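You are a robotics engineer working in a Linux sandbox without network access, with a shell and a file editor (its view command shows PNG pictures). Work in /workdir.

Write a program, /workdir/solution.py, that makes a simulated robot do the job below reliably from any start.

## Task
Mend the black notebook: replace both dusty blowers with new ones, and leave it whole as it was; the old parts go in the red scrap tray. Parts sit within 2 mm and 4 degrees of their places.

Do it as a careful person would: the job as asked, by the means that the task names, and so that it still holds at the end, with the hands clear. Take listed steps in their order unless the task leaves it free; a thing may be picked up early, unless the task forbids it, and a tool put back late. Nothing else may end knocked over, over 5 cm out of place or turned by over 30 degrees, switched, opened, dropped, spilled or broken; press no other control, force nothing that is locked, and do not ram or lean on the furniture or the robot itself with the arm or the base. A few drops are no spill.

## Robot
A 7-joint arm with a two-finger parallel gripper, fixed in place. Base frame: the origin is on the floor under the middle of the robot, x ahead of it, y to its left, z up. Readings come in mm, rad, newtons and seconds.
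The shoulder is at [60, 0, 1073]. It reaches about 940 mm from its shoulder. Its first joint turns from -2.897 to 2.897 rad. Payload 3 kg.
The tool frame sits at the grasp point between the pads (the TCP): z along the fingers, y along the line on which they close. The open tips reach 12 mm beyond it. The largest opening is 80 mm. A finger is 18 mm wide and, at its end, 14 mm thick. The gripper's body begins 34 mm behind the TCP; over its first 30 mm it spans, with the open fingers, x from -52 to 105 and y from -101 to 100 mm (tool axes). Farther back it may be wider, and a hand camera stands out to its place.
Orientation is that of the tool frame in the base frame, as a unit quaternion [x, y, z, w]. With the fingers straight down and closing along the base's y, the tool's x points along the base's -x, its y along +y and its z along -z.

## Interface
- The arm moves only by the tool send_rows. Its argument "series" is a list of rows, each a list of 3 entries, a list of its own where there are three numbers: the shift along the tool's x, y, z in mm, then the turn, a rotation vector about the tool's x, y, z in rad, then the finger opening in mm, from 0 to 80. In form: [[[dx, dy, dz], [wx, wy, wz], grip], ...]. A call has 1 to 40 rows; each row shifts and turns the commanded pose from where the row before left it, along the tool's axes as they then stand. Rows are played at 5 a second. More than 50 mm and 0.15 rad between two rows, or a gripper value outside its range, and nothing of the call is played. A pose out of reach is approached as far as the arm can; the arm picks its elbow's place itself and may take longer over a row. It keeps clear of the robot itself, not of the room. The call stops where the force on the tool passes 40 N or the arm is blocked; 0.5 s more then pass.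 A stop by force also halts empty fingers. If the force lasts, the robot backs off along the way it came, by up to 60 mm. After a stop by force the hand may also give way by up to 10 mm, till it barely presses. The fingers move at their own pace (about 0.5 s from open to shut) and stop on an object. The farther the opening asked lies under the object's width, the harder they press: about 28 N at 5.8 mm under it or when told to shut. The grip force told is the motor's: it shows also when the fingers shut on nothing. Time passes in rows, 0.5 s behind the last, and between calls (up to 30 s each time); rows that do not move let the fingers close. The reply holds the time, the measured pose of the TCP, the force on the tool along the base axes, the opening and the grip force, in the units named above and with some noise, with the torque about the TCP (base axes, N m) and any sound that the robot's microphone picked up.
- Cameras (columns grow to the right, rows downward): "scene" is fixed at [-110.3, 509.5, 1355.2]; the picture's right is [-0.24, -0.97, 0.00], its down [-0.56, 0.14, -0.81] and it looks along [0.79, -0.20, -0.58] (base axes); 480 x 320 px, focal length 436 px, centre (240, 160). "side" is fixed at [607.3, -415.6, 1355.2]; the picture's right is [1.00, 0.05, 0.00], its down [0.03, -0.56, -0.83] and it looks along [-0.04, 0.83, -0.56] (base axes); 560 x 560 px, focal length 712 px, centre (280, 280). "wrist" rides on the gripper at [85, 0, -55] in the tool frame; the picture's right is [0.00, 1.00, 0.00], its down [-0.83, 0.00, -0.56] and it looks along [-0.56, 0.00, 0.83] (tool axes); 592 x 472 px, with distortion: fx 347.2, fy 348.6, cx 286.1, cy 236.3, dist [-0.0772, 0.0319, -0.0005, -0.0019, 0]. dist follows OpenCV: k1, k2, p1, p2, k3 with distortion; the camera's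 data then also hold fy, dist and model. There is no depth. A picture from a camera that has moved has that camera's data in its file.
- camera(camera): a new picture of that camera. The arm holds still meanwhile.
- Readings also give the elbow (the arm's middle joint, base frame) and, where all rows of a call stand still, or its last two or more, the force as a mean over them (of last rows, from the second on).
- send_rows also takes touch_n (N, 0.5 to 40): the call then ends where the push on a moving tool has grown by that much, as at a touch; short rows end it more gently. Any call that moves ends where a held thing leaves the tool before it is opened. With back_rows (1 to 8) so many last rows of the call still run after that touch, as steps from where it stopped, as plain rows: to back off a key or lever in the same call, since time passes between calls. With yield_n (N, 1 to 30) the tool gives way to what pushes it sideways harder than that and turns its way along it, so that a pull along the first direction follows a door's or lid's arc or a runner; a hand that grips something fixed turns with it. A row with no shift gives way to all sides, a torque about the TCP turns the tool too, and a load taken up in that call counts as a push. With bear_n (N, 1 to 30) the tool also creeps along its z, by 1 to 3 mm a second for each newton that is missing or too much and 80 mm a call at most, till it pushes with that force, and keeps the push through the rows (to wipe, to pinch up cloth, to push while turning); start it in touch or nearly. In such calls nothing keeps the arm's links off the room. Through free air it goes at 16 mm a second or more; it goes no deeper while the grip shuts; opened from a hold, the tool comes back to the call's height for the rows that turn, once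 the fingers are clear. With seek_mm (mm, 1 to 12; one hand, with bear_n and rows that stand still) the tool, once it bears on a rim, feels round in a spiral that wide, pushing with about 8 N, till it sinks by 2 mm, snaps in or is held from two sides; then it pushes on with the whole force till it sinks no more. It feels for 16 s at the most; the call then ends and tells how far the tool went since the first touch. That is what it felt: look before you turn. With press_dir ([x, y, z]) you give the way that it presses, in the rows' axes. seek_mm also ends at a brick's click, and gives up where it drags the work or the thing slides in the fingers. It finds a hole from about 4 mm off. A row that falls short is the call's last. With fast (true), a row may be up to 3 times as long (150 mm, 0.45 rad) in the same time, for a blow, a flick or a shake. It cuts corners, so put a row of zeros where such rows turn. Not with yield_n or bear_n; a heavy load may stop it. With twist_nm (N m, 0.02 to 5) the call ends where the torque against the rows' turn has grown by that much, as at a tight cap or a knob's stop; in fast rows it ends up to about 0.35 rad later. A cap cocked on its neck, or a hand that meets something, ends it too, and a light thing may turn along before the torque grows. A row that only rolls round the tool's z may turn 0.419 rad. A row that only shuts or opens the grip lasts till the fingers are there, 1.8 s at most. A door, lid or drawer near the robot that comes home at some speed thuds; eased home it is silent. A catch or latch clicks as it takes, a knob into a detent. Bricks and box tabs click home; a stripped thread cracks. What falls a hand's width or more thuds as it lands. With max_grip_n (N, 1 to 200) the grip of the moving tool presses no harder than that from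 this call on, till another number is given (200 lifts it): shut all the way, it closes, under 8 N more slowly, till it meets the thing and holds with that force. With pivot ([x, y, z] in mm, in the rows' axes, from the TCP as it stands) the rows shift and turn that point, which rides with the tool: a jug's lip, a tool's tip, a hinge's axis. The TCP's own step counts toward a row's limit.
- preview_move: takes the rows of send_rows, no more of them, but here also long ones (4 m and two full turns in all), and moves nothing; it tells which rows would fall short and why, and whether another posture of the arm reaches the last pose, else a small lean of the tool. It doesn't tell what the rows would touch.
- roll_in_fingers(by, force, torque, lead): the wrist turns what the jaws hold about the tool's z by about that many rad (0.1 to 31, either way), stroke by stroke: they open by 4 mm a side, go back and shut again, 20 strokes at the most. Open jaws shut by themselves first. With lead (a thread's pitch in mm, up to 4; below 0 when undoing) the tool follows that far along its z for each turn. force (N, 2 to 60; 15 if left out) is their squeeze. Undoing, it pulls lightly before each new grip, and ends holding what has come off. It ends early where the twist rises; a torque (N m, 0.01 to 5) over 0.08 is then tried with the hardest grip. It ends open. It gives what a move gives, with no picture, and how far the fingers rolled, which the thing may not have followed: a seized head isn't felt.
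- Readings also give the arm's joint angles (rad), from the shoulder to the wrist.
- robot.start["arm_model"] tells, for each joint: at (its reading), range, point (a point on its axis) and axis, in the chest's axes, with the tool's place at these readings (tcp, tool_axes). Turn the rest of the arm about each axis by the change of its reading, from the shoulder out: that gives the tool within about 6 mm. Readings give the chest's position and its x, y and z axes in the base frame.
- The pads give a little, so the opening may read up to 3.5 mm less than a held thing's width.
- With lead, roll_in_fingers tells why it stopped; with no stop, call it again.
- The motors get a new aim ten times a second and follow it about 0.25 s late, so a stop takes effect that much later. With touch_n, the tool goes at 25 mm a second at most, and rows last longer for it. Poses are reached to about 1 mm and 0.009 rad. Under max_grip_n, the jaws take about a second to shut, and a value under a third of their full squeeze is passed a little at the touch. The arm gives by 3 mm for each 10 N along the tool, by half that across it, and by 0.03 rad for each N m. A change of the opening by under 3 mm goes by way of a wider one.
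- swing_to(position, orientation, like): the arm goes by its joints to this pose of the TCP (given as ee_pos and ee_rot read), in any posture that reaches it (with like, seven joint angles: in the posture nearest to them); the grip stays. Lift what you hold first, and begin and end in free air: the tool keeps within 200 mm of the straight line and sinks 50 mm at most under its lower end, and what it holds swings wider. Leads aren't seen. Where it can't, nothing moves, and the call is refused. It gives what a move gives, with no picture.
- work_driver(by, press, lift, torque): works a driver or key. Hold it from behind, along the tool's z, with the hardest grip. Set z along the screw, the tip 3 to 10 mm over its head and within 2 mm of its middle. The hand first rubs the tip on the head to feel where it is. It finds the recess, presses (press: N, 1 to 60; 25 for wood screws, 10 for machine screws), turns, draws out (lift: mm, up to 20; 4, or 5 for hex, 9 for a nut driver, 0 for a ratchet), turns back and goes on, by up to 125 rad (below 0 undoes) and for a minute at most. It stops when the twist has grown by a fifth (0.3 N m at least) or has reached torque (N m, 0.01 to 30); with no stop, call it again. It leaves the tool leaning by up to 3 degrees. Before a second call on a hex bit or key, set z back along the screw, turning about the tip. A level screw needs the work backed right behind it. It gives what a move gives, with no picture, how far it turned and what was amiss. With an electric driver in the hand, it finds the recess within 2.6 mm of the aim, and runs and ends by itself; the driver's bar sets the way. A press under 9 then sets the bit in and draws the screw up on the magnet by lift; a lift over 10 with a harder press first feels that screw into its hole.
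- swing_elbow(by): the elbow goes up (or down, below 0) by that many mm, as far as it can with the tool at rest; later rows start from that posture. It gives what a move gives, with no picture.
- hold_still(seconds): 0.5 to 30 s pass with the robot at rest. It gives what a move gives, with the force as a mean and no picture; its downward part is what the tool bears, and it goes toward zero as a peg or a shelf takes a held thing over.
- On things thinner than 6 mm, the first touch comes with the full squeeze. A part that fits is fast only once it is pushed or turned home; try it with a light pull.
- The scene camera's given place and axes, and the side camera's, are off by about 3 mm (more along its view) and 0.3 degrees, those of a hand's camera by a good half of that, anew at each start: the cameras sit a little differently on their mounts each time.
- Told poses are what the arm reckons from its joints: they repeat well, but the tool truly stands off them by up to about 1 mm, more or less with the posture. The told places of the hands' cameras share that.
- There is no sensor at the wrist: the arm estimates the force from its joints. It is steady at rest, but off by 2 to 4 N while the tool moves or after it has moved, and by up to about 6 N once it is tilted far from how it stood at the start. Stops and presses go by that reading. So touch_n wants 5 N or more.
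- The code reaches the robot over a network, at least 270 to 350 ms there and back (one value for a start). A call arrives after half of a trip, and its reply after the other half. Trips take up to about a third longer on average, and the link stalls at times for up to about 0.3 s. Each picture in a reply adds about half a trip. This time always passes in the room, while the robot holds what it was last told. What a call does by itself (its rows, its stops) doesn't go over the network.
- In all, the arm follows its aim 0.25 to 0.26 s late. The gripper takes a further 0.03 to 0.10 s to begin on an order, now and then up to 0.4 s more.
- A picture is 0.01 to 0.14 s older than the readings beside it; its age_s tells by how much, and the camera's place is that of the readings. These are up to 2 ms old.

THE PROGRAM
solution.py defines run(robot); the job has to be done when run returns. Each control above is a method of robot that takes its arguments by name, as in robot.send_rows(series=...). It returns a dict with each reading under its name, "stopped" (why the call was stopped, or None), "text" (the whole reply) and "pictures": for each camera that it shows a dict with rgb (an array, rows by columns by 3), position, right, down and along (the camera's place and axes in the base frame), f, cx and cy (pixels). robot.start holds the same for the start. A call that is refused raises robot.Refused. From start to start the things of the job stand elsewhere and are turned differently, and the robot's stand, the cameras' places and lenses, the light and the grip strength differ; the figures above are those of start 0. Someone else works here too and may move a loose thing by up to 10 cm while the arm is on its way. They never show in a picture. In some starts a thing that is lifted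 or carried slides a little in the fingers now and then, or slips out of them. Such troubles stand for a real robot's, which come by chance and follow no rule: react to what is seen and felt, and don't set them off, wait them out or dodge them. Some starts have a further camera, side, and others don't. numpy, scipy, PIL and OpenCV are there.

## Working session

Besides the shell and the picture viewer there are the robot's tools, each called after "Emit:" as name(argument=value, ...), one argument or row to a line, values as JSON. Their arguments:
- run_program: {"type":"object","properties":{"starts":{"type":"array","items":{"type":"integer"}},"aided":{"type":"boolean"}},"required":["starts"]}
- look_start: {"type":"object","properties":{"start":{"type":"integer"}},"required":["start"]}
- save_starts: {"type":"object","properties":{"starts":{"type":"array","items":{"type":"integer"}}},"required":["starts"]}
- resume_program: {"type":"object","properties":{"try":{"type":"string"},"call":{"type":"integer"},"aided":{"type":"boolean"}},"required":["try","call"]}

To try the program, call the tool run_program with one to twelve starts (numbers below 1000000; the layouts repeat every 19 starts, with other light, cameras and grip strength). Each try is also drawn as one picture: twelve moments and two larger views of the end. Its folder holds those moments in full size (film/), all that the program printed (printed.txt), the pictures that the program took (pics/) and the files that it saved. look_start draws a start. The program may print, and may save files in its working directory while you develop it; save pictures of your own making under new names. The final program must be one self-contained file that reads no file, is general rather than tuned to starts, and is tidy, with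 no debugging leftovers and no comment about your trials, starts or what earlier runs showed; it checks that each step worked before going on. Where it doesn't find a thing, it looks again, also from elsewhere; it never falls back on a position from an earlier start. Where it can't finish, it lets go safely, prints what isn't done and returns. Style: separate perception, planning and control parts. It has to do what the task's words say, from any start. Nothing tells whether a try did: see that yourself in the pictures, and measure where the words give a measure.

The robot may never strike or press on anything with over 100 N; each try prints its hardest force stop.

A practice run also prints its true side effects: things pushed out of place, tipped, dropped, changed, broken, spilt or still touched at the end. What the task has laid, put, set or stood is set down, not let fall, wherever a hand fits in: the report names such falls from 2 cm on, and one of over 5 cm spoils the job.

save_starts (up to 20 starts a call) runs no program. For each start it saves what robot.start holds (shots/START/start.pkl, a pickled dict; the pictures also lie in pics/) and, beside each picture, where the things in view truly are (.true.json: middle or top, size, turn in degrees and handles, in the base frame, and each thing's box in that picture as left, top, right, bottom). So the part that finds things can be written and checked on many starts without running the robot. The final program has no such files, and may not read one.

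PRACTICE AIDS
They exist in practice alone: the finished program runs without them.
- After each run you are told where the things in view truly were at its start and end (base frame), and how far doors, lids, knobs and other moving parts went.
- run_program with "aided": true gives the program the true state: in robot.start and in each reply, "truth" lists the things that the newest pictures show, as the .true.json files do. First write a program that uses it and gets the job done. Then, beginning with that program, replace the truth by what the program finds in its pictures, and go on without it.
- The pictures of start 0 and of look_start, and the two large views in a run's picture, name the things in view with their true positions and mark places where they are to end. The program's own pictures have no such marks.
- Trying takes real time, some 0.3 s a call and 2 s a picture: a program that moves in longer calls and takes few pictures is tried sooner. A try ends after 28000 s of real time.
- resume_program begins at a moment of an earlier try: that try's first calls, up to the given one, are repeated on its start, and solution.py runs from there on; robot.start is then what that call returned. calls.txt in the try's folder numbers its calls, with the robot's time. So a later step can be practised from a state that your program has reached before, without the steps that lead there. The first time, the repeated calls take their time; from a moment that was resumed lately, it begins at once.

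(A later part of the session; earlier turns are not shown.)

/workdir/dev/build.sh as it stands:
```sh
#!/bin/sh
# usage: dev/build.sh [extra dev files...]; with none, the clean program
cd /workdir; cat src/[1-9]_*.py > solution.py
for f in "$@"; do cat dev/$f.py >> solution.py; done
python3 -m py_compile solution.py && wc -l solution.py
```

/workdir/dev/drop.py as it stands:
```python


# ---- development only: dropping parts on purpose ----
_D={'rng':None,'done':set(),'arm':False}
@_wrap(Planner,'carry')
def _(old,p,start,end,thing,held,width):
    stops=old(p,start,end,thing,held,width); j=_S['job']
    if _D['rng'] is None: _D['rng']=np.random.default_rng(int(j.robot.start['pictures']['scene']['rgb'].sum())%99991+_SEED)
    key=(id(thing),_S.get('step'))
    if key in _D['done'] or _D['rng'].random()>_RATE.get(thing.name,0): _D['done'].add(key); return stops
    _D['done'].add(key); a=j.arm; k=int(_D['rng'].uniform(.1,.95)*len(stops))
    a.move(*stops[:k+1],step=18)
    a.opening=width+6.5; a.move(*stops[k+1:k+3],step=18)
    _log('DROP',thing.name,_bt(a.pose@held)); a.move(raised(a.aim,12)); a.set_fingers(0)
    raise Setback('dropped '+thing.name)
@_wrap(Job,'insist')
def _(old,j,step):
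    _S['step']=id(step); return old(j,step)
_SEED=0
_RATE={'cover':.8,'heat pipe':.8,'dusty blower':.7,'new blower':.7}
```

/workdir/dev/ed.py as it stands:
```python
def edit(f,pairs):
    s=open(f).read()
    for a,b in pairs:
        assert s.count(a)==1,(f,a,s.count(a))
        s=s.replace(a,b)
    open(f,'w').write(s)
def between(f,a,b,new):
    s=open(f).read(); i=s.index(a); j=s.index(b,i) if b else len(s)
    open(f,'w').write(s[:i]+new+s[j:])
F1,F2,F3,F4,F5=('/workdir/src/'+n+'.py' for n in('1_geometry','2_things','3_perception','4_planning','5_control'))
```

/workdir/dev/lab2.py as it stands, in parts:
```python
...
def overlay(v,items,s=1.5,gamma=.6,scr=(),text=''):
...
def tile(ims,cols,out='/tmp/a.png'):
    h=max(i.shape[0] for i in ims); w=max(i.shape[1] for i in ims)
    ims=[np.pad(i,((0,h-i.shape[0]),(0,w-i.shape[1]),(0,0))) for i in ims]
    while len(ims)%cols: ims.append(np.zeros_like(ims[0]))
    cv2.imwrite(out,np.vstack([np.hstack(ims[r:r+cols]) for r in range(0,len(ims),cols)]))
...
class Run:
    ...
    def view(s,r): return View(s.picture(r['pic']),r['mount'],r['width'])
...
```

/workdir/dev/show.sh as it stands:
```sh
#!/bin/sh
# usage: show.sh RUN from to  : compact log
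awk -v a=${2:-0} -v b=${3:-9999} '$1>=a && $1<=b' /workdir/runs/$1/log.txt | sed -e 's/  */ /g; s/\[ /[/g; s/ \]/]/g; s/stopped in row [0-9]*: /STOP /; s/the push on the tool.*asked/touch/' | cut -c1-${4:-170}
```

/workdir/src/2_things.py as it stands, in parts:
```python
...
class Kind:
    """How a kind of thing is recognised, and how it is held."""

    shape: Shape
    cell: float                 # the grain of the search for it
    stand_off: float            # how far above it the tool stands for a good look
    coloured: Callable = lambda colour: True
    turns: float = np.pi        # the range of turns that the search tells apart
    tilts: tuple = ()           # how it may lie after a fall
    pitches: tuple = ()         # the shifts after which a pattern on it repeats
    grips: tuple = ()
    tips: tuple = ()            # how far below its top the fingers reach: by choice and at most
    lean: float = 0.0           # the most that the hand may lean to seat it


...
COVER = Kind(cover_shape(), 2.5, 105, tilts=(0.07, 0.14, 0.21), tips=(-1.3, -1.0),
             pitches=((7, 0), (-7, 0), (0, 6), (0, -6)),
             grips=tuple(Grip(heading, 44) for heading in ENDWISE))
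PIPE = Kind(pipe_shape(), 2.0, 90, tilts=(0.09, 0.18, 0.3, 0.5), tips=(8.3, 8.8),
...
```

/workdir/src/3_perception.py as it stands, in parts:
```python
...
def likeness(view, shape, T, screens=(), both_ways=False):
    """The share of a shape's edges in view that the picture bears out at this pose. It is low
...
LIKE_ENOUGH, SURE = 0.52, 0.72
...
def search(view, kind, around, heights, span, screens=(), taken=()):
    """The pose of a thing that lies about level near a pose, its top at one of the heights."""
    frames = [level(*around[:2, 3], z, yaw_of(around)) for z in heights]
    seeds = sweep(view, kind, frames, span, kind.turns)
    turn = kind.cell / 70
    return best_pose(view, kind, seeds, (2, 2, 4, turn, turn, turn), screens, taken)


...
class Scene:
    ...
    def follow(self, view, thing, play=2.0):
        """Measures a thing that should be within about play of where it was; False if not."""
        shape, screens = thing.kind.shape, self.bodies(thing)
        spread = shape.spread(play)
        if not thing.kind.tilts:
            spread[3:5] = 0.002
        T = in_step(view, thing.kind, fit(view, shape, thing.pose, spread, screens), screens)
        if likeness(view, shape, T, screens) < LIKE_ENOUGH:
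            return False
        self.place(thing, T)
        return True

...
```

Emit:
run_program(
  starts=[48,323,418,344,459,359,405,426,433,409,447,320],
)

```text
start 48: the program ran to its end; ended at 514 s after 236 calls; force stops 0; side effects: none; picture: runs/042_start48/film.png
truly, at the start (base frame, mm): new blower middle [370.0, 555.0, 744.0], turned 0.0 degrees; new blower middle [470.0, 555.0, 744.0], turned 0.0 degrees; bottom cover middle [130.0, 495.0, 765.0], turned 0.0 degrees; scrap top [420.0, 420.0, 738.0], turned 0.0 degrees; black notebook middle [130.0, 498.0, 748.0], turned 0.0 degrees; blue work board middle [245.0, 485.0, 729.0], turned 0.0 degrees; red scrap tray middle [420.0, 420.0, 746.0], turned 0.0 degrees; notebook leaflet middle [133.0, 764.0, 857.0], turned -2.0 degrees
truly, at the end (base frame, mm): new blower middle [32.0, 536.0, 750.0], turned 0.0 degrees; new blower middle [228.0, 536.0, 750.0], turned 0.0 degrees; bottom cover middle [130.0, 494.0, 765.0], turned 0.0 degrees; dusty blower middle [381.0, 421.0, 743.0], turned 0.0 degrees; dusty blower middle [463.0, 420.0, 743.0], turned 0.0 degrees; scrap top [420.0, 420.0, 738.0], turned 0.0 degrees; red scrap tray middle [420.0, 420.0, 746.0], turned 0.0 degrees; blue work board middle [245.0, 485.0, 729.0], turned 0.0 degrees; solid state drive middle [700.0, 470.0, 727.0], turned -2.0 degrees; black notebook middle [130.0, 497.0, 748.0], turned 0.0 degrees; laptop battery middle [740.0, 380.0, 728.0], turned 1.0 degrees; computer mouse middle [409.0, 754.0, 741.0], turned -4.0 degrees
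setbacks ['108 a part slipped out of the fingers', '187 a part slipped out of the fingers', '204 a part slipped out of the fingers']

start 323: the program ran to its end; ended at 520 s after 243 calls; force stops 0; side effects: none; picture: runs/042_start323/film.png
truly, at the start (base frame, mm): new blower middle [725.0, 273.0, 744.0], turned -45.0 degrees; new blower middle [795.0, 202.0, 744.0], turned -45.0 degrees; bottom cover middle [512.0, 400.0, 765.0], turned -45.0 degrees; scrap top [665.0, 142.0, 738.0], turned -45.0 degrees; red scrap tray middle [665.0, 142.0, 746.0], turned -45.0 degrees; blue work board middle [587.0, 311.0, 729.0], turned -45.0 degrees
truly, at the end (base frame, mm): new blower middle [472.0, 498.0, 750.0], turned -45.0 degrees; new blower middle [611.0, 360.0, 750.0], turned -45.0 degrees; bottom cover middle [512.0, 399.0, 765.0], turned -45.0 degrees; dusty blower middle [635.0, 171.0, 743.0], turned -45.0 degrees; dusty blower middle [695.0, 112.0, 743.0], turned -45.0 degrees; scrap top [665.0, 142.0, 738.0], turned -45.0 degrees; red scrap tray middle [665.0, 142.0, 746.0], turned -45.0 degrees; blue work board middle [587.0, 311.0, 729.0], turned -45.0 degrees; solid state drive middle [898.0, -21.0, 727.0], turned -47.0 degrees; black notebook middle [514.0, 401.0, 748.0], turned -45.0 degrees; laptop battery middle [863.0, -113.0, 728.0], turned -44.0 degrees; computer mouse middle [893.0, 386.0, 741.0], turned -49.0 degrees
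truly, parts that move: laptop lid turns from 0 (shut) to 130 (open) degrees: -0 at the start, -0 to -0 on the way, -0 at the end
setbacks ['156 a part slipped out of the fingers', '194 a part slipped out of the fingers']

start 418: the program ran to its end; ended at 393 s after 189 calls; force stops 0; side effects: none; picture: runs/042_start418/film.png
truly, at the start (base frame, mm): new blower middle [725.0, 272.0, 744.0], turned -45.0 degrees; new blower middle [795.0, 202.0, 744.0], turned -45.0 degrees; bottom cover middle [513.0, 400.0, 765.0], turned -45.0 degrees; scrap top [665.0, 141.0, 738.0], turned -45.0 degrees; black notebook middle [515.0, 402.0, 748.0], turned -45.0 degrees; blue work board middle [587.0, 311.0, 729.0], turned -45.0 degrees
truly, at the end (base frame, mm): new blower middle [473.0, 498.0, 750.0], turned -45.0 degrees; new blower middle [611.0, 359.0, 750.0], turned -45.0 degrees; bottom cover middle [512.0, 399.0, 765.0], turned -45.0 degrees; dusty blower middle [636.0, 174.0, 743.0], turned -46.0 degrees; dusty blower middle [695.0, 112.0, 743.0], turned -45.0 degrees; scrap top [665.0, 141.0, 738.0], turned -45.0 degrees; red scrap tray middle [665.0, 141.0, 746.0], turned -45.0 degrees; blue work board middle [587.0, 311.0, 729.0], turned -45.0 degrees; solid state drive middle [898.0, -21.0, 727.0], turned -47.0 degrees; black notebook middle [515.0, 401.0, 748.0], turned -45.0 degrees; laptop battery middle [863.0, -113.0, 728.0], turned -44.0 degrees; computer mouse middle [893.0, 386.0, 741.0], turned -49.0 degrees
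truly, parts that move: laptop lid turns from 0 (shut) to 130 (open) degrees: -0 at the start, -0 to -0 on the way, -0 at the end
setbacks []

start 344: the program ran to its end; ended at 410 s after 199 calls; force stops 0; side effects: none; picture: runs/042_start344/film.png
truly, at the start (base frame, mm): new blower middle [555.0, -320.0, 744.0], turned -90.0 degrees; new blower middle [555.0, -420.0, 744.0], turned -90.0 degrees; bottom cover middle [495.0, -80.0, 765.0], turned -90.0 degrees; scrap top [420.0, -370.0, 738.0], turned -90.0 degrees; red scrap tray middle [420.0, -370.0, 746.0], turned -90.0 degrees; blue work board middle [485.0, -195.0, 729.0], turned -90.0 degrees
truly, at the end (base frame, mm): new blower middle [536.0, 18.0, 750.0], turned -90.0 degrees; new blower middle [536.0, -178.0, 750.0], turned -90.0 degrees; bottom cover middle [494.0, -80.0, 765.0], turned -90.0 degrees; dusty blower middle [421.0, -327.0, 743.0], turned -90.0 degrees; dusty blower middle [420.0, -413.0, 743.0], turned -90.0 degrees; scrap top [420.0, -370.0, 738.0], turned -90.0 degrees; red scrap tray middle [420.0, -370.0, 746.0], turned -90.0 degrees; blue work board middle [485.0, -195.0, 729.0], turned -90.0 degrees; black notebook middle [497.0, -80.0, 748.0], turned -90.0 degrees; solid state drive middle [470.0, -650.0, 727.0], turned -92.0 degrees; laptop battery middle [380.0, -690.0, 728.0], turned -89.0 degrees; computer mouse middle [754.0, -359.0, 741.0], turned -94.0 degrees
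truly, parts that move: laptop lid turns from 0 (shut) to 130 (open) degrees: -0 at the start, -0 to -0 on the way, -0 at the end
setbacks []

start 459: the program ran to its end; ended at 453 s after 214 calls; force stops 0; side effects: none; picture: runs/042_start459/film.png
truly, at the start (base frame, mm): new blower middle [583.0, 202.0, 744.0], turned -45.0 degrees; new blower middle [654.0, 131.0, 744.0], turned -45.0 degrees; bottom cover middle [371.0, 329.0, 765.0], turned -45.0 degrees; scrap top [523.0, 71.0, 738.0], turned -45.0 degrees; blue work board middle [445.0, 240.0, 729.0], turned -45.0 degrees; black notebook middle [373.0, 331.0, 748.0], turned -45.0 degrees; red scrap tray middle [523.0, 71.0, 746.0], turned -45.0 degrees; notebook leaflet middle [551.0, 509.0, 857.0], turned -45.0 degrees; computer mouse middle [752.0, 315.0, 741.0], turned -49.0 degrees
truly, at the end (base frame, mm): new blower middle [331.0, 427.0, 750.0], turned -45.0 degrees; new blower middle [470.0, 289.0, 750.0], turned -45.0 degrees; bottom cover middle [371.0, 328.0, 765.0], turned -45.0 degrees; dusty blower middle [492.0, 101.0, 743.0], turned -45.0 degrees; dusty blower middle [555.0, 41.0, 743.0], turned -47.0 degrees; scrap top [523.0, 71.0, 738.0], turned -45.0 degrees; red scrap tray middle [523.0, 71.0, 746.0], turned -45.0 degrees; blue work board middle [445.0, 240.0, 729.0], turned -45.0 degrees; solid state drive middle [757.0, -92.0, 727.0], turned -47.0 degrees; black notebook middle [373.0, 331.0, 748.0], turned -45.0 degrees; laptop battery middle [721.0, -184.0, 728.0], turned -44.0 degrees; computer mouse middle [752.0, 315.0, 741.0], turned -49.0 degrees
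truly, parts that move: laptop lid turns from 0 (shut) to 130 (open) degrees: -0 at the start, -0 to -0 on the way, -0 at the end
setbacks ['89 the fingers do not hold the dusty blower', '90 a part slipped out of the fingers', '120 a part slipped out of the fingers']

start 359: the program ran to its end; ended at 398 s after 192 calls; force stops 0; side effects: none; picture: runs/042_start359/film.png
truly, at the start (base frame, mm): new blower middle [654.0, 272.0, 744.0], turned -45.0 degrees; new blower middle [725.0, 202.0, 744.0], turned -45.0 degrees; bottom cover middle [442.0, 400.0, 765.0], turned -45.0 degrees; scrap top [594.0, 142.0, 738.0], turned -45.0 degrees; red scrap tray middle [594.0, 142.0, 746.0], turned -45.0 degrees
truly, at the end (base frame, mm): new blower middle [402.0, 498.0, 750.0], turned -45.0 degrees; new blower middle [541.0, 360.0, 750.0], turned -45.0 degrees; bottom cover middle [442.0, 400.0, 765.0], turned -45.0 degrees; dusty blower middle [562.0, 172.0, 743.0], turned -43.0 degrees; dusty blower middle [624.0, 112.0, 743.0], turned -45.0 degrees; scrap top [594.0, 142.0, 738.0], turned -45.0 degrees; red scrap tray middle [594.0, 142.0, 746.0], turned -45.0 degrees; blue work board middle [516.0, 311.0, 729.0], turned -45.0 degrees; solid state drive middle [827.0, -21.0, 727.0], turned -47.0 degrees; black notebook middle [444.0, 402.0, 748.0], turned -45.0 degrees; laptop battery middle [792.0, -113.0, 728.0], turned -44.0 degrees; computer mouse middle [822.0, 386.0, 741.0], turned -49.0 degrees
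truly, parts that move: laptop lid turns from 0 (shut) to 130 (open) degrees: -0 at the start, -0 to -0 on the way, -0 at the end
setbacks []

start 405: the program ran to its end; ended at 405 s after 192 calls; force stops 0; side effects: none; picture: runs/042_start405/film.png
truly, at the start (base frame, mm): new blower middle [583.0, 202.0, 744.0], turned -45.0 degrees; new blower middle [654.0, 131.0, 744.0], turned -45.0 degrees; bottom cover middle [371.0, 329.0, 765.0], turned -45.0 degrees; scrap top [523.0, 71.0, 738.0], turned -45.0 degrees; red scrap tray middle [523.0, 71.0, 746.0], turned -45.0 degrees; blue work board middle [445.0, 240.0, 729.0], turned -45.0 degrees; black notebook middle [373.0, 331.0, 748.0], turned -45.0 degrees
truly, at the end (base frame, mm): new blower middle [332.0, 427.0, 750.0], turned -45.0 degrees; new blower middle [470.0, 289.0, 750.0], turned -45.0 degrees; bottom cover middle [371.0, 328.0, 765.0], turned -45.0 degrees; dusty blower middle [496.0, 99.0, 743.0], turned -45.0 degrees; dusty blower middle [552.0, 39.0, 743.0], turned -45.0 degrees; scrap top [523.0, 71.0, 738.0], turned -45.0 degrees; red scrap tray middle [523.0, 71.0, 746.0], turned -45.0 degrees; blue work board middle [445.0, 240.0, 729.0], turned -45.0 degrees; solid state drive middle [757.0, -92.0, 727.0], turned -47.0 degrees; black notebook middle [373.0, 331.0, 748.0], turned -45.0 degrees; laptop battery middle [721.0, -184.0, 728.0], turned -44.0 degrees; computer mouse middle [752.0, 315.0, 741.0], turned -49.0 degrees
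truly, parts that move: laptop lid turns from 0 (shut) to 130 (open) degrees: -0 at the start, -0 to -0 on the way, -0 at the end
setbacks []

start 426: the program ran to its end; ended at 438 s after 204 calls; force stops 0; side effects: none; picture: runs/042_start426/film.png
truly, at the start (base frame, mm): new blower middle [505.0, -270.0, 744.0], turned -90.0 degrees; new blower middle [505.0, -370.0, 744.0], turned -90.0 degrees; bottom cover middle [445.0, -30.0, 765.0], turned -90.0 degrees; scrap top [370.0, -320.0, 738.0], turned -90.0 degrees; black notebook middle [448.0, -30.0, 748.0], turned -90.0 degrees; notebook leaflet middle [721.0, -37.0, 857.0], turned -90.0 degrees; blue work board middle [435.0, -145.0, 729.0], turned -90.0 degrees
truly, at the end (base frame, mm): new blower middle [486.0, 68.0, 750.0], turned -90.0 degrees; new blower middle [486.0, -128.0, 750.0], turned -90.0 degrees; bottom cover middle [444.0, -30.0, 765.0], turned -90.0 degrees; dusty blower middle [370.0, -279.0, 743.0], turned -90.0 degrees; dusty blower middle [370.0, -363.0, 743.0], turned -90.0 degrees; scrap top [370.0, -320.0, 738.0], turned -90.0 degrees; red scrap tray middle [370.0, -320.0, 746.0], turned -90.0 degrees; blue work board middle [435.0, -145.0, 729.0], turned -90.0 degrees; solid state drive middle [420.0, -600.0, 727.0], turned -92.0 degrees; black notebook middle [447.0, -30.0, 748.0], turned -90.0 degrees; laptop battery middle [330.0, -640.0, 728.0], turned -89.0 degrees; computer mouse middle [704.0, -309.0, 741.0], turned -94.0 degrees
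truly, parts that move: laptop lid turns from 0 (shut) to 130 (open) degrees: -0 at the start, -0 to -0 on the way, -0 at the end
setbacks ['74 a part slipped out of the fingers']

start 433: the program ran to its end; ended at 486 s after 235 calls; force stops 0; side effects: none; picture: runs/042_start433/film.png
truly, at the start (base frame, mm): new blower middle [420.0, 605.0, 744.0], turned 0.0 degrees; new blower middle [520.0, 605.0, 744.0], turned 0.0 degrees; bottom cover middle [180.0, 545.0, 765.0], turned 0.0 degrees; scrap top [461.0, 496.0, 738.0], turned -179.0 degrees; black notebook middle [180.0, 548.0, 748.0], turned 0.0 degrees; blue work board middle [295.0, 535.0, 729.0], turned 0.0 degrees
truly, at the end (base frame, mm): new blower middle [82.0, 586.0, 750.0], turned 0.0 degrees; new blower middle [278.0, 586.0, 750.0], turned 0.0 degrees; bottom cover middle [180.0, 544.0, 765.0], turned 0.0 degrees; dusty blower middle [418.0, 495.0, 743.0], turned 1.0 degrees; dusty blower middle [503.0, 497.0, 743.0], turned 1.0 degrees; scrap top [461.0, 496.0, 738.0], turned -179.0 degrees; red scrap tray middle [461.0, 496.0, 746.0], turned -179.0 degrees; blue work board middle [295.0, 535.0, 729.0], turned 0.0 degrees; black notebook middle [180.0, 547.0, 748.0], turned 0.0 degrees; solid state drive middle [750.0, 520.0, 727.0], turned -2.0 degrees; computer mouse middle [459.0, 804.0, 741.0], turned -4.0 degrees; laptop battery middle [790.0, 430.0, 728.0], turned 1.0 degrees
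truly, parts that move: laptop lid turns from 0 (shut) to 130 (open) degrees: -0 at the start, -0 to -0 on the way, -0 at the end
setbacks ['203 a part slipped out of the fingers']

start 409: the program ran to its end; ended at 420 s after 206 calls; force stops 0; side effects: none; picture: runs/042_start409/film.png
truly, at the start (base frame, mm): new blower middle [370.0, 555.0, 744.0], turned 0.0 degrees; new blower middle [470.0, 555.0, 744.0], turned 0.0 degrees; bottom cover middle [130.0, 495.0, 765.0], turned 0.0 degrees; scrap top [420.0, 420.0, 738.0], turned 0.0 degrees; red scrap tray middle [420.0, 420.0, 746.0], turned 0.0 degrees; blue work board middle [245.0, 485.0, 729.0], turned 0.0 degrees; black notebook middle [130.0, 498.0, 748.0], turned 0.0 degrees; solid state drive middle [700.0, 470.0, 727.0], turned -2.0 degrees; laptop battery middle [740.0, 380.0, 728.0], turned 1.0 degrees
truly, at the end (base frame, mm): new blower middle [32.0, 537.0, 750.0], turned 0.0 degrees; new blower middle [228.0, 537.0, 750.0], turned 0.0 degrees; bottom cover middle [130.0, 495.0, 765.0], turned 0.0 degrees; dusty blower middle [378.0, 421.0, 743.0], turned 0.0 degrees; dusty blower middle [463.0, 420.0, 743.0], turned 0.0 degrees; scrap top [420.0, 420.0, 738.0], turned 0.0 degrees; red scrap tray middle [420.0, 420.0, 746.0], turned 0.0 degrees; blue work board middle [245.0, 485.0, 729.0], turned 0.0 degrees; solid state drive middle [700.0, 470.0, 727.0], turned -2.0 degrees; black notebook middle [130.0, 498.0, 748.0], turned 0.0 degrees; laptop battery middle [740.0, 380.0, 728.0], turned 1.0 degrees; computer mouse middle [409.0, 754.0, 741.0], turned -4.0 degrees
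truly, parts that move: laptop lid turns from 0 (shut) to 130 (open) degrees: -0 at the start, -0 to -0 on the way, -0 at the end
setbacks ['93 a part slipped out of the fingers']

start 447: the program ran to its end; ended at 410 s after 193 calls; force stops 0; side effects: none; picture: runs/042_start447/film.png
truly, at the start (base frame, mm): new blower middle [370.0, 555.0, 744.0], turned 0.0 degrees; new blower middle [470.0, 555.0, 744.0], turned 0.0 degrees; bottom cover middle [130.0, 495.0, 765.0], turned 0.0 degrees; scrap top [420.0, 420.0, 738.0], turned 0.0 degrees; red scrap tray middle [420.0, 420.0, 746.0], turned 0.0 degrees; blue work board middle [245.0, 485.0, 729.0], turned 0.0 degrees; black notebook middle [130.0, 498.0, 748.0], turned 0.0 degrees; solid state drive middle [700.0, 470.0, 727.0], turned -2.0 degrees
truly, at the end (base frame, mm): new blower middle [32.0, 537.0, 750.0], turned 0.0 degrees; new blower middle [228.0, 537.0, 750.0], turned 0.0 degrees; bottom cover middle [130.0, 495.0, 765.0], turned 0.0 degrees; dusty blower middle [375.0, 422.0, 743.0], turned -1.0 degrees; dusty blower middle [462.0, 420.0, 743.0], turned 0.0 degrees; scrap top [420.0, 420.0, 738.0], turned 0.0 degrees; red scrap tray middle [420.0, 420.0, 746.0], turned 0.0 degrees; blue work board middle [245.0, 485.0, 729.0], turned 0.0 degrees; solid state drive middle [700.0, 470.0, 727.0], turned -2.0 degrees; black notebook middle [130.0, 498.0, 748.0], turned 0.0 degrees; laptop battery middle [740.0, 380.0, 728.0], turned 1.0 degrees; computer mouse middle [409.0, 754.0, 741.0], turned -4.0 degrees
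truly, parts that move: laptop lid turns from 0 (shut) to 130 (open) degrees: -0 at the start, -0 to -0 on the way, -0 at the end
setbacks []

start 320: the program ran to its end; ended at 450 s after 211 calls; force stops 0; side effects: none; picture: runs/042_start320/film.png
truly, at the start (base frame, mm): new blower middle [420.0, 705.0, 744.0], turned 0.0 degrees; new blower middle [520.0, 705.0, 744.0], turned 0.0 degrees; bottom cover middle [180.0, 645.0, 765.0], turned 0.0 degrees; scrap top [470.0, 570.0, 738.0], turned 0.0 degrees; red scrap tray middle [470.0, 570.0, 746.0], turned 0.0 degrees; blue work board middle [295.0, 635.0, 729.0], turned 0.0 degrees
truly, at the end (base frame, mm): new blower middle [82.0, 687.0, 750.0], turned 0.0 degrees; new blower middle [278.0, 687.0, 750.0], turned 0.0 degrees; bottom cover middle [180.0, 645.0, 765.0], turned 0.0 degrees; dusty blower middle [428.0, 571.0, 743.0], turned 0.0 degrees; dusty blower middle [512.0, 570.0, 743.0], turned 0.0 degrees; scrap top [470.0, 570.0, 738.0], turned 0.0 degrees; red scrap tray middle [470.0, 570.0, 746.0], turned 0.0 degrees; blue work board middle [295.0, 635.0, 729.0], turned 0.0 degrees; solid state drive middle [750.0, 620.0, 727.0], turned -2.0 degrees; black notebook middle [180.0, 648.0, 748.0], turned 0.0 degrees; laptop battery middle [790.0, 530.0, 728.0], turned 1.0 degrees; computer mouse middle [459.0, 904.0, 741.0], turned -4.0 degrees
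truly, parts that move: laptop lid turns from 0 (shut) to 130 (open) degrees: -0 at the start, -0 to -0 on the way, -0 at the end
setbacks []
```

```bash
cd /workdir; cp solution.py /tmp/good_042.py; dev/show.sh 042_start459 80 102 200; cat dev/sumry.py; python3 dev/sumry.py 042 | cut -c1-220
```

```text
 80 SEE dusty blower 0.90 [247.4 -75.2 -12.1 0.4 0.7] d [0.2 -0.3 0. -12.1 6.1 3.7] dust 0.92
 80 STEP scrap t=202
 80 PLAN dusty blower lack 0.0 cost 0.25 from [98.1 41.8 -0.6 -0. 0.] to [331.9 -74.7 -7.3 -0. 0.] w54 0.1s
 81 mv 5 [97.7 41.8 65.4 -0.1 0.2] w 60.4 F [0.2 -0.1 0.8] q [0.5 0.3 0.1] 
 82 SEE dusty blower 0.88 [97.7 41.8 -6.1 0.3 0.9] d [-0.3 -0. -0.1 -12.7 10.7 5.7] dust 1.46
 83 mv 5 {'touch_n': 12} [97.5 41.1 23.1 -0.1 0.2] w 60.4 F [0.9 -0.3 1.9] q [0.5 0.4 0.1] 
 84 SEE dusty blower 0.87 [98.1 41.8 -5.9 0.1 0.4] d [0.4 0. 0.2 7.3 -5.4 -3.4] dust 1.07
 85 mv 11 {'touch_n': 7} [97.9 41.7 -0.9 0.4 0.2] w 60.4 F [0.5 1. 1.2] q [0.5 0.5 0.1] 
 86 mv 3 {'max_grip_n': 200} [98.2 41.4 -0.7 0.4 0.1] w 52.8 F [1.7 1.7 0.8] q [0.5 0.5 0.1] 
 87 mv 4 [97.6 41.5 7.4 0.4 0.2] w 52.8 F [0.6 2.1 -0.4] q [0.5 0.5 0.1] heard: pop 
 88 SEE dusty blower 0.87 [97.5 42.2 2.2 0.2 0.2] d [0. 0.1 -0.2 0.3 -1.9 3.6] dust 1.18
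 89 mv 21 [332.6 -75.2 5.6 0.1 0.4] w 42.8 F [0.8 -0.1 2.2] q [0. 0.5 0.1] 
 89 SETBACK the fingers do not hold the dusty blower
 90 mv 3 {'max_grip_n': 200} [332.5 -75. 4.5 0.1 0.3] w 0.0 F [-0.1 -0.4 1.1] q [0. 0.5 0.1] STOP the held thing left the tool; the commanded pose is now the measured one
 90 SETBACK a part slipped out of the fingers
 91 mv 4 [332. -75.6 44.1 0.1 0.4] w 0.0 F [1.5 1.1 1.4] q [-0. 0.4 0.1] 
 92 mv 13 [331.9 -75. 100. -89.9 0.5] w 80.0 F [1.4 0.9 -0.3] q [0.3 0.2 -0.2] 
 93 FOUND dusty blower 0.90 [331.7 -75. -11.6 -0.2 0.6] 2.4s
 93 PLAN dusty blower lack 0.0 cost 0.01 from [331.7 -75. -6.2 -90.2 0.] to [331.9 -74.7 -7.3 -90. 0.] w54 0.0s
 94 mv 2 [331.3 -75.5 59.2 -90.2 0.3] w 61.0 F [1.4 1. 2.6] q [0.2 0.3 -0.1] 
 95 SEE dusty blower 0.88 [331.9 -75. -11.9 -0.1 0.4] d [0.1 0. -0.3 0.4 4.3 1.1] dust 0.86
 96 mv 5 {'touch_n': 12} [330.5 -75.8 17.4 -90.2 0.3] w 61.0 F [0.6 0.1 0.5] q [0.2 0.4 -0.1] 
 97 SEE dusty blower 0.87 [331.6 -74.9 -11.9 -0.1 0.2] d [-0.2 0.1 -0. 0.2 2.6 0.2] dust 0.91
 98 mv 11 {'touch_n': 7} [332. -75.2 -6.6 -90.3 0.3] w 61.0 F [0.3 -0.9 1.8] q [0.2 0.5 -0.1] 
 99 mv 3 {'max_grip_n': 200} [331.8 -75.2 -6.7 -90.3 0.3] w 52.8 F [0. -1.1 1.7] q [0.2 0.5 -0.1] 
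100 mv 4 [331.3 -75.5 1.5 -90.3 0.3] w 52.8 F [1.6 0.1 1.1] q [0.2 0.5 -0.1] 
101 SEE dusty blower 0.82 [332. -75. -4.3 -0. 0.3] d [0.5 0.1 -0.2 2.7 2.3 2.] dust 0.78
102 mv 3 [331.6 -75.4 21.6 -90.3 0.3] w 52.8 F [0.4 -0.2 1.1] q [0.2 0.4 -0.1] 
from lab2 import *
# per run: sounds, pecks, final seat errors
for d in sorted(glob.glob('runs/%s*'%sys.argv[1]),key=lambda d:int(d.split('start')[1])):
    L=open(d+'/log.txt').read().splitlines(); R=pickle.load(open(d+'/rec.pkl','rb'))
    snd=''; 
    for l in L:
        if ' STEP ' in l: snd+='|'
        if 'heard' in l: snd+=''.join({'snap':'S','pop':'p'}.get(w,w[0].upper()+'?') for w in re.findall(r'[a-z]+',l.split('heard:')[1].split('stopped')[0]))
    case=None; err={}
    for r in R:
        if not r['ok']: continue
        if r['name']=='notebook': case=r['now']
        if r['name'] in('new blower','heat pipe','cover') and case is not None:
            seats={'new blower':BLOWER_SEATS,'heat pipe':[PIPE_SEAT],'cover':[np.eye(4)]}[r['name']]
            e=min((offset(case@s,r['now']) for s in seats),key=lambda e:np.linalg.norm(e[:3])); err[r['idx']]=e
    low=min((r['lik'],r['name'],r['pic']) for r in R if r['ok'])
    print(d[5:],snd,' '.join('%.1f/%.1f/%.1f'%(np.linalg.norm(e[:2]),e[2],np.degrees(wrap(2*e[5])/2)) for e in err.values()),'low %.2f %s %d'%low,'NOT',sum(not r['ok'] for r in R),'pecks',sum("mv" in l and "'touch_n': 7" in l for l in L))
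042_start48 |||p||p|p|p|S|S|S|S| 0.2/-0.1/0.0 0.3/-0.8/0.1 0.4/-0.9/0.1 0.1/-0.3/-0.1 low 0.73 cover 186 NOT 0 pecks 15
042_start320 |||p||p|p|p|S|S|S|S| 0.4/0.1/0.1 0.5/-0.5/-0.1 0.5/-1.1/0.3 0.2/-0.4/-0.1 low 0.71 cover 195 NOT 0 pecks 13
042_start323 |||p||p|p|p|S|S|S|S| 0.6/0.2/-0.0 0.7/-0.8/0.2 0.3/-0.8/0.1 0.3/-0.3/0.1 low 0.67 cover 18 NOT 0 pecks 15
042_start344 |||p||p|p|p|S|S|S|S| 0.2/0.3/-0.4 0.2/-0.3/-0.2 0.5/-0.3/0.1 0.2/-0.4/0.1 low 0.70 cover 37 NOT 0 pecks 14
042_start359 |||p||p|p|p|S|S|S|S| 0.3/-0.3/-0.0 0.2/-0.7/0.1 0.3/-0.6/-0.3 0.1/-0.1/0.1 low 0.64 cover 37 NOT 0 pecks 12
042_start405 |||p||p|p|p|S|S|S|S| 0.2/0.1/-0.1 0.5/-0.7/0.2 0.2/-0.8/0.1 0.1/-0.4/-0.1 low 0.73 cover 18 NOT 0 pecks 12
042_start409 |||p||p|p|p|S|S|S|S| 0.2/-0.1/0.2 0.5/-0.7/0.1 0.2/-0.4/0.1 0.1/-0.3/-0.0 low 0.71 cover 37 NOT 0 pecks 13
042_start418 |||p||p|p|p|S|S|S|S| 0.2/-0.1/-0.1 0.3/-0.6/0.5 0.7/-0.4/0.1 0.1/-0.3/0.0 low 0.65 cover 32 NOT 0 pecks 12
042_start426 |||p||p|p|p|S|S|S|S| 0.2/0.3/0.2 0.3/-0.6/0.4 0.1/-0.6/-0.2 0.4/-0.4/-0.2 low 0.61 cover 34 NOT 0 pecks 13
042_start433 |||p||p|p|p|S|S|S|S| 0.2/0.2/0.1 0.4/-0.3/0.1 0.5/-1.0/-0.4 0.2/-0.2/0.1 low 0.65 cover 219 NOT 0 pecks 15
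042_start447 |||p||p|p|p|S|S|S|S| 0.5/0.0/0.2 0.6/-0.9/0.1 0.2/-0.5/-0.2 0.2/-0.0/-0.1 low 0.60 cover 177 NOT 0 pecks 12
042_start459 |||p||p|p|p|S|S|S|S| 0.2/-0.3/-0.0 0.3/-0.3/0.2 0.4/-0.4/-0.0 0.3/-0.6/0.0 low 0.69 cover 18 NOT 0 pecks 14
```

```bash
cd /workdir; cat dev/lab2.py | head -50; dev/show.sh 042_start447 174 186 120 | grep -v mv;  dev/show.sh 042_start426 28 40 120 | grep -v mv
```

```text
import os,sys,glob,pickle,time,re
os.environ.setdefault('OMP_NUM_THREADS','1'); os.environ.setdefault('OPENBLAS_NUM_THREADS','1')
D=os.path.dirname(os.path.abspath(__file__))
for _f in sorted(glob.glob(D+'/../src/[1-9]_*.py')): exec(compile(open(_f).read(),_f,'exec'))
np.set_printoptions(suppress=True,linewidth=200,precision=2)
MM=np.array([1,1,1,1e3,1e3,1e3])
def load(f,mount,opening=None):
    f=glob.glob(f)[0]; r=pickle.load(open(f,'rb'))
    if opening is None:
        opening=r.get('width',80); m=re.search(r'/(\d\d)_[a-zA-Z_]+.pkl',f)
        if m:
            for l in open(os.path.dirname(f)+'/printed.txt'):
                if l.startswith('L %d '%int(m.group(1))): opening=float(l.split(']')[1].split()[0])
    v=View(r['pictures']['wrist'],mount,opening); v.rep=r; v.name=f; return v
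def G(n,tag): return 'runs/008_start%d/%s*.pkl'%(n,tag)
def mounts(): return pickle.load(open(D+'/mounts.pkl','rb'))
def overlay(v,items,s=1.5,gamma=.6,scr=(),text=''):
    im=(255*(np.clip(v.rgb,0,255)/255)**gamma).astype(np.uint8)[:,:,::-1]
    im=cv2.resize(im,None,fx=s,fy=s,interpolation=cv2.INTER_CUBIC)
    for kind,T in items:
        if T is None: continue
        *pts,J=edge_points(v,kind.shape,T,scr)
        if len(J)==0: continue
        w,c=edges_near(v,*pts,2.0,2); q=(c*np.exp(-.5*w**2)).max(1)
        for p,g in zip(pts[1],q): cv2.circle(im,tuple(np.round(((p+.5)*s-.5)*16).astype(int)),14,(0,255,0) if g>.35 else (0,0,255),-1,cv2.LINE_AA,4)
    cv2.putText(im,text,(5,20),0,.6,(0,255,255),2)
    return im
def tile(ims,cols,out='/tmp/a.png'):
    h=max(i.shape[0] for i in ims); w=max(i.shape[1] for i in ims)
    ims=[np.pad(i,((0,h-i.shape[0]),(0,w-i.shape[1]),(0,0))) for i in ims]
    while len(ims)%cols: ims.append(np.zeros_like(ims[0]))
    cv2.imwrite(out,np.vstack([np.hstack(ims[r:r+cols]) for r in range(0,len(ims),cols)]))
def tpose(rep,name,dz,near=None,dy=0):
    c=[t for t in rep['truth'] if t['name']==name]
    if not c: return None
    t=min(c,key=lambda t:0 if near is None else np.linalg.norm(np.array(t['centre'])[:2]-near[:2]))
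    return level(*t['centre'],np.radians(t['yaw']))@level(0,dy,dz)
def truecover(i):
    import json
    for f in glob.glob('shots/%d/pics/*.true.json'%i):
        d=json.load(open(f)); d=d if isinstance(d,list) else d.get('things',d.get('truth'))
        for t in d:
            if t['name']=='bottom cover': return level(*t['centre'][:2],762,np.radians(t['yaw']))
import json
class Run:
    def __init__(s,name):
        s.d='runs/'+name; s.R=pickle.load(open(s.d+'/rec.pkl','rb'))
        calls=[int(l.split()[0]) for l in open(s.d+'/calls.txt') if 'camera' in l]
        pics=sorted(glob.glob(s.d+'/pics/*_wrist.png'))[1:]
        moved={int(l.split()[0]) for l in open(s.d+'/log.txt') if re.match(r' *\d+  (mv|SWING \[)',l)}
177 SEE cover 0.60 [-440.8 -39.9 -32.2 -0. 0.1] d [0.2 0.3 0.4 -0.6 2. 0.4] 
179 SEE cover 0.71 [0.6 0.4 15.7 -0. 0.1] d [0.1 -0. 0.1 1.2 -0.5 -0.6] 
183 SEE cover 0.72 [0.8 0.7 8.2 -0. 0.1] d [-0. 0. -0. -0.5 -0.4 0.2] 
 28 SEE cover 0.78 [0.2 -0.4 -0.2 0. 0.2] d [-0.1 -0.5 -0.2 0.4 1.8 0.5] 
 32 SEE cover 0.74 [-0.4 0. 7.2 -0. 0.2] d [0.1 -0.2 0.1 -0.1 3.3 0.9] 
 34 SEE cover 0.61 [-442. -39.9 -10.5 -0. 0.4] d [-0.1 0.1 -0.1 -0.5 1.1 0.9] 
```

```bash
cd /workdir; cat > dev/g3.py <<'EOF'
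from lab2 import *
ims=[]
for name,pic in (('042_start447',177),('042_start426',34),('042_start359',37),('030_start50',177)):
    r=Run(name); x=[x for x in r.R if x['pic']==pic and x['name']=='cover'][0]; v=r.view(x)
    ims.append(overlay(v,[(COVER,x['now'])],s=1.15,gamma=.7,scr=x['screens'],text='%s %d %.2f noise %.2f'%(name,pic,x['lik'],v.noise)))
tile(ims,2)
EOF
python3 dev/g3.py
```

```text
(no output)
```

View /tmp/a.png

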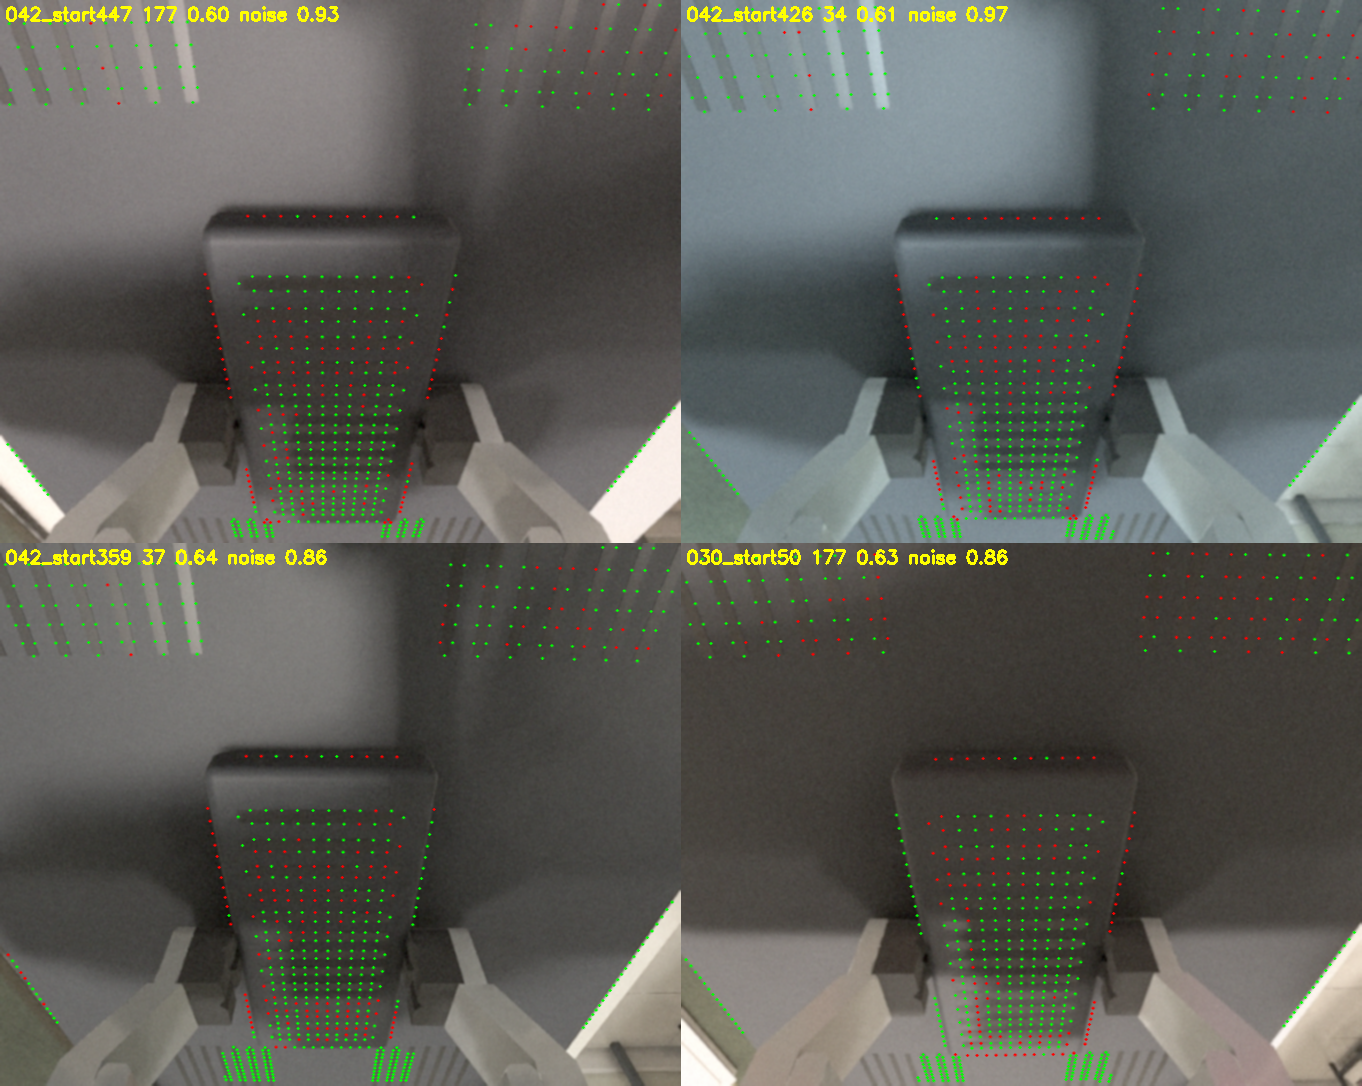

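```bash
cd /workdir; python3 - <<'EOF'
import glob,re,collections,numpy as np
L=collections.defaultdict(list)
for f in sorted(glob.glob('/workdir/runs/02[0-9]*/log.txt')+glob.glob('/workdir/runs/0[34]*/log.txt')):
    w=None
    for l in open(f):
        m=re.search(r' mv .*\] w ([\d.]+)',l)
        if m: w=float(m.group(1))
        m=re.match(r'\s*(\d+) NOT (\D+) (\d\.\d\d)',l)
        if m: L[m.group(2)].append((float(m.group(3)),f.split('/')[3],m.group(1),w))
for k,v in sorted(L.items()):
    v.sort(reverse=True); print(k,len(v),np.percentile([a[0] for a in v],[50,90]),v[:8])
EOF
```

```text
cover 30 [0.22  0.291] [(0.46, '021_start31', '259', 44.4), (0.3, '021_start20', '307', 50.9), (0.3, '021_start20', '307', 50.9), (0.29, '028_start18', '173', 51.1), (0.28, '028_start18', '173', 51.1), (0.27, '027_start18', '189', 51.1), (0.26, '027_start18', '189', 51.1), (0.23, '028_start42', '177', 51.2)]
dusty blower 27 [0.    0.474] [(0.51, '021_start22', '162', 53.7), (0.5, '021_start22', '162', 53.7), (0.48, '021_start22', '216', 61.0), (0.47, '021_start30', '133', 60.9), (0.45, '021_start22', '224', 61.0), (0.43, '021_start30', '156', 60.9), (0.39, '021_start30', '127', 60.9), (0.39, '021_start22', '224', 61.0)]
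heat pipe 46 [0.3   0.335] [(0.36, '027_start29', '148', 40.5), (0.35, '027_start18', '160', 40.7), (0.34, '028_start42', '147', 40.6), (0.34, '027_start29', '148', 40.5), (0.34, '026_start12', '160', 40.9), (0.33, '026_start29', '155', 40.8), (0.33, '026_start12', '160', 40.9), (0.32, '026_start3', '142', 40.8)]
```

```bash
cd /workdir/dev; cat > e31.py <<'EOF'
from ed import *
edit(F2,[("""    pitches: tuple = ()         # the shifts after which a pattern on it repeats
""","""    pitches: tuple = ()         # the shifts after which a pattern on it repeats
    faint: float = 0.0          # the share of its edges that may fade in the hand's shadow
"""),
("""             pitches=((7, 0), (-7, 0), (0, 6), (0, -6)),
""","""             pitches=((7, 0), (-7, 0), (0, 6), (0, -6)), faint=0.1,
""")])
edit(F3,[("""        if likeness(view, shape, T, screens) < LIKE_ENOUGH:
            return False""","""        if likeness(view, shape, T, screens) < LIKE_ENOUGH - thing.kind.faint:
            return False""")])
EOF
python3 e31.py; cd ..; sed -i 's/^_SEED=0/_SEED=7/' dev/drop.py; dev/build.sh spy drop
```

```text
1760 solution.py
```

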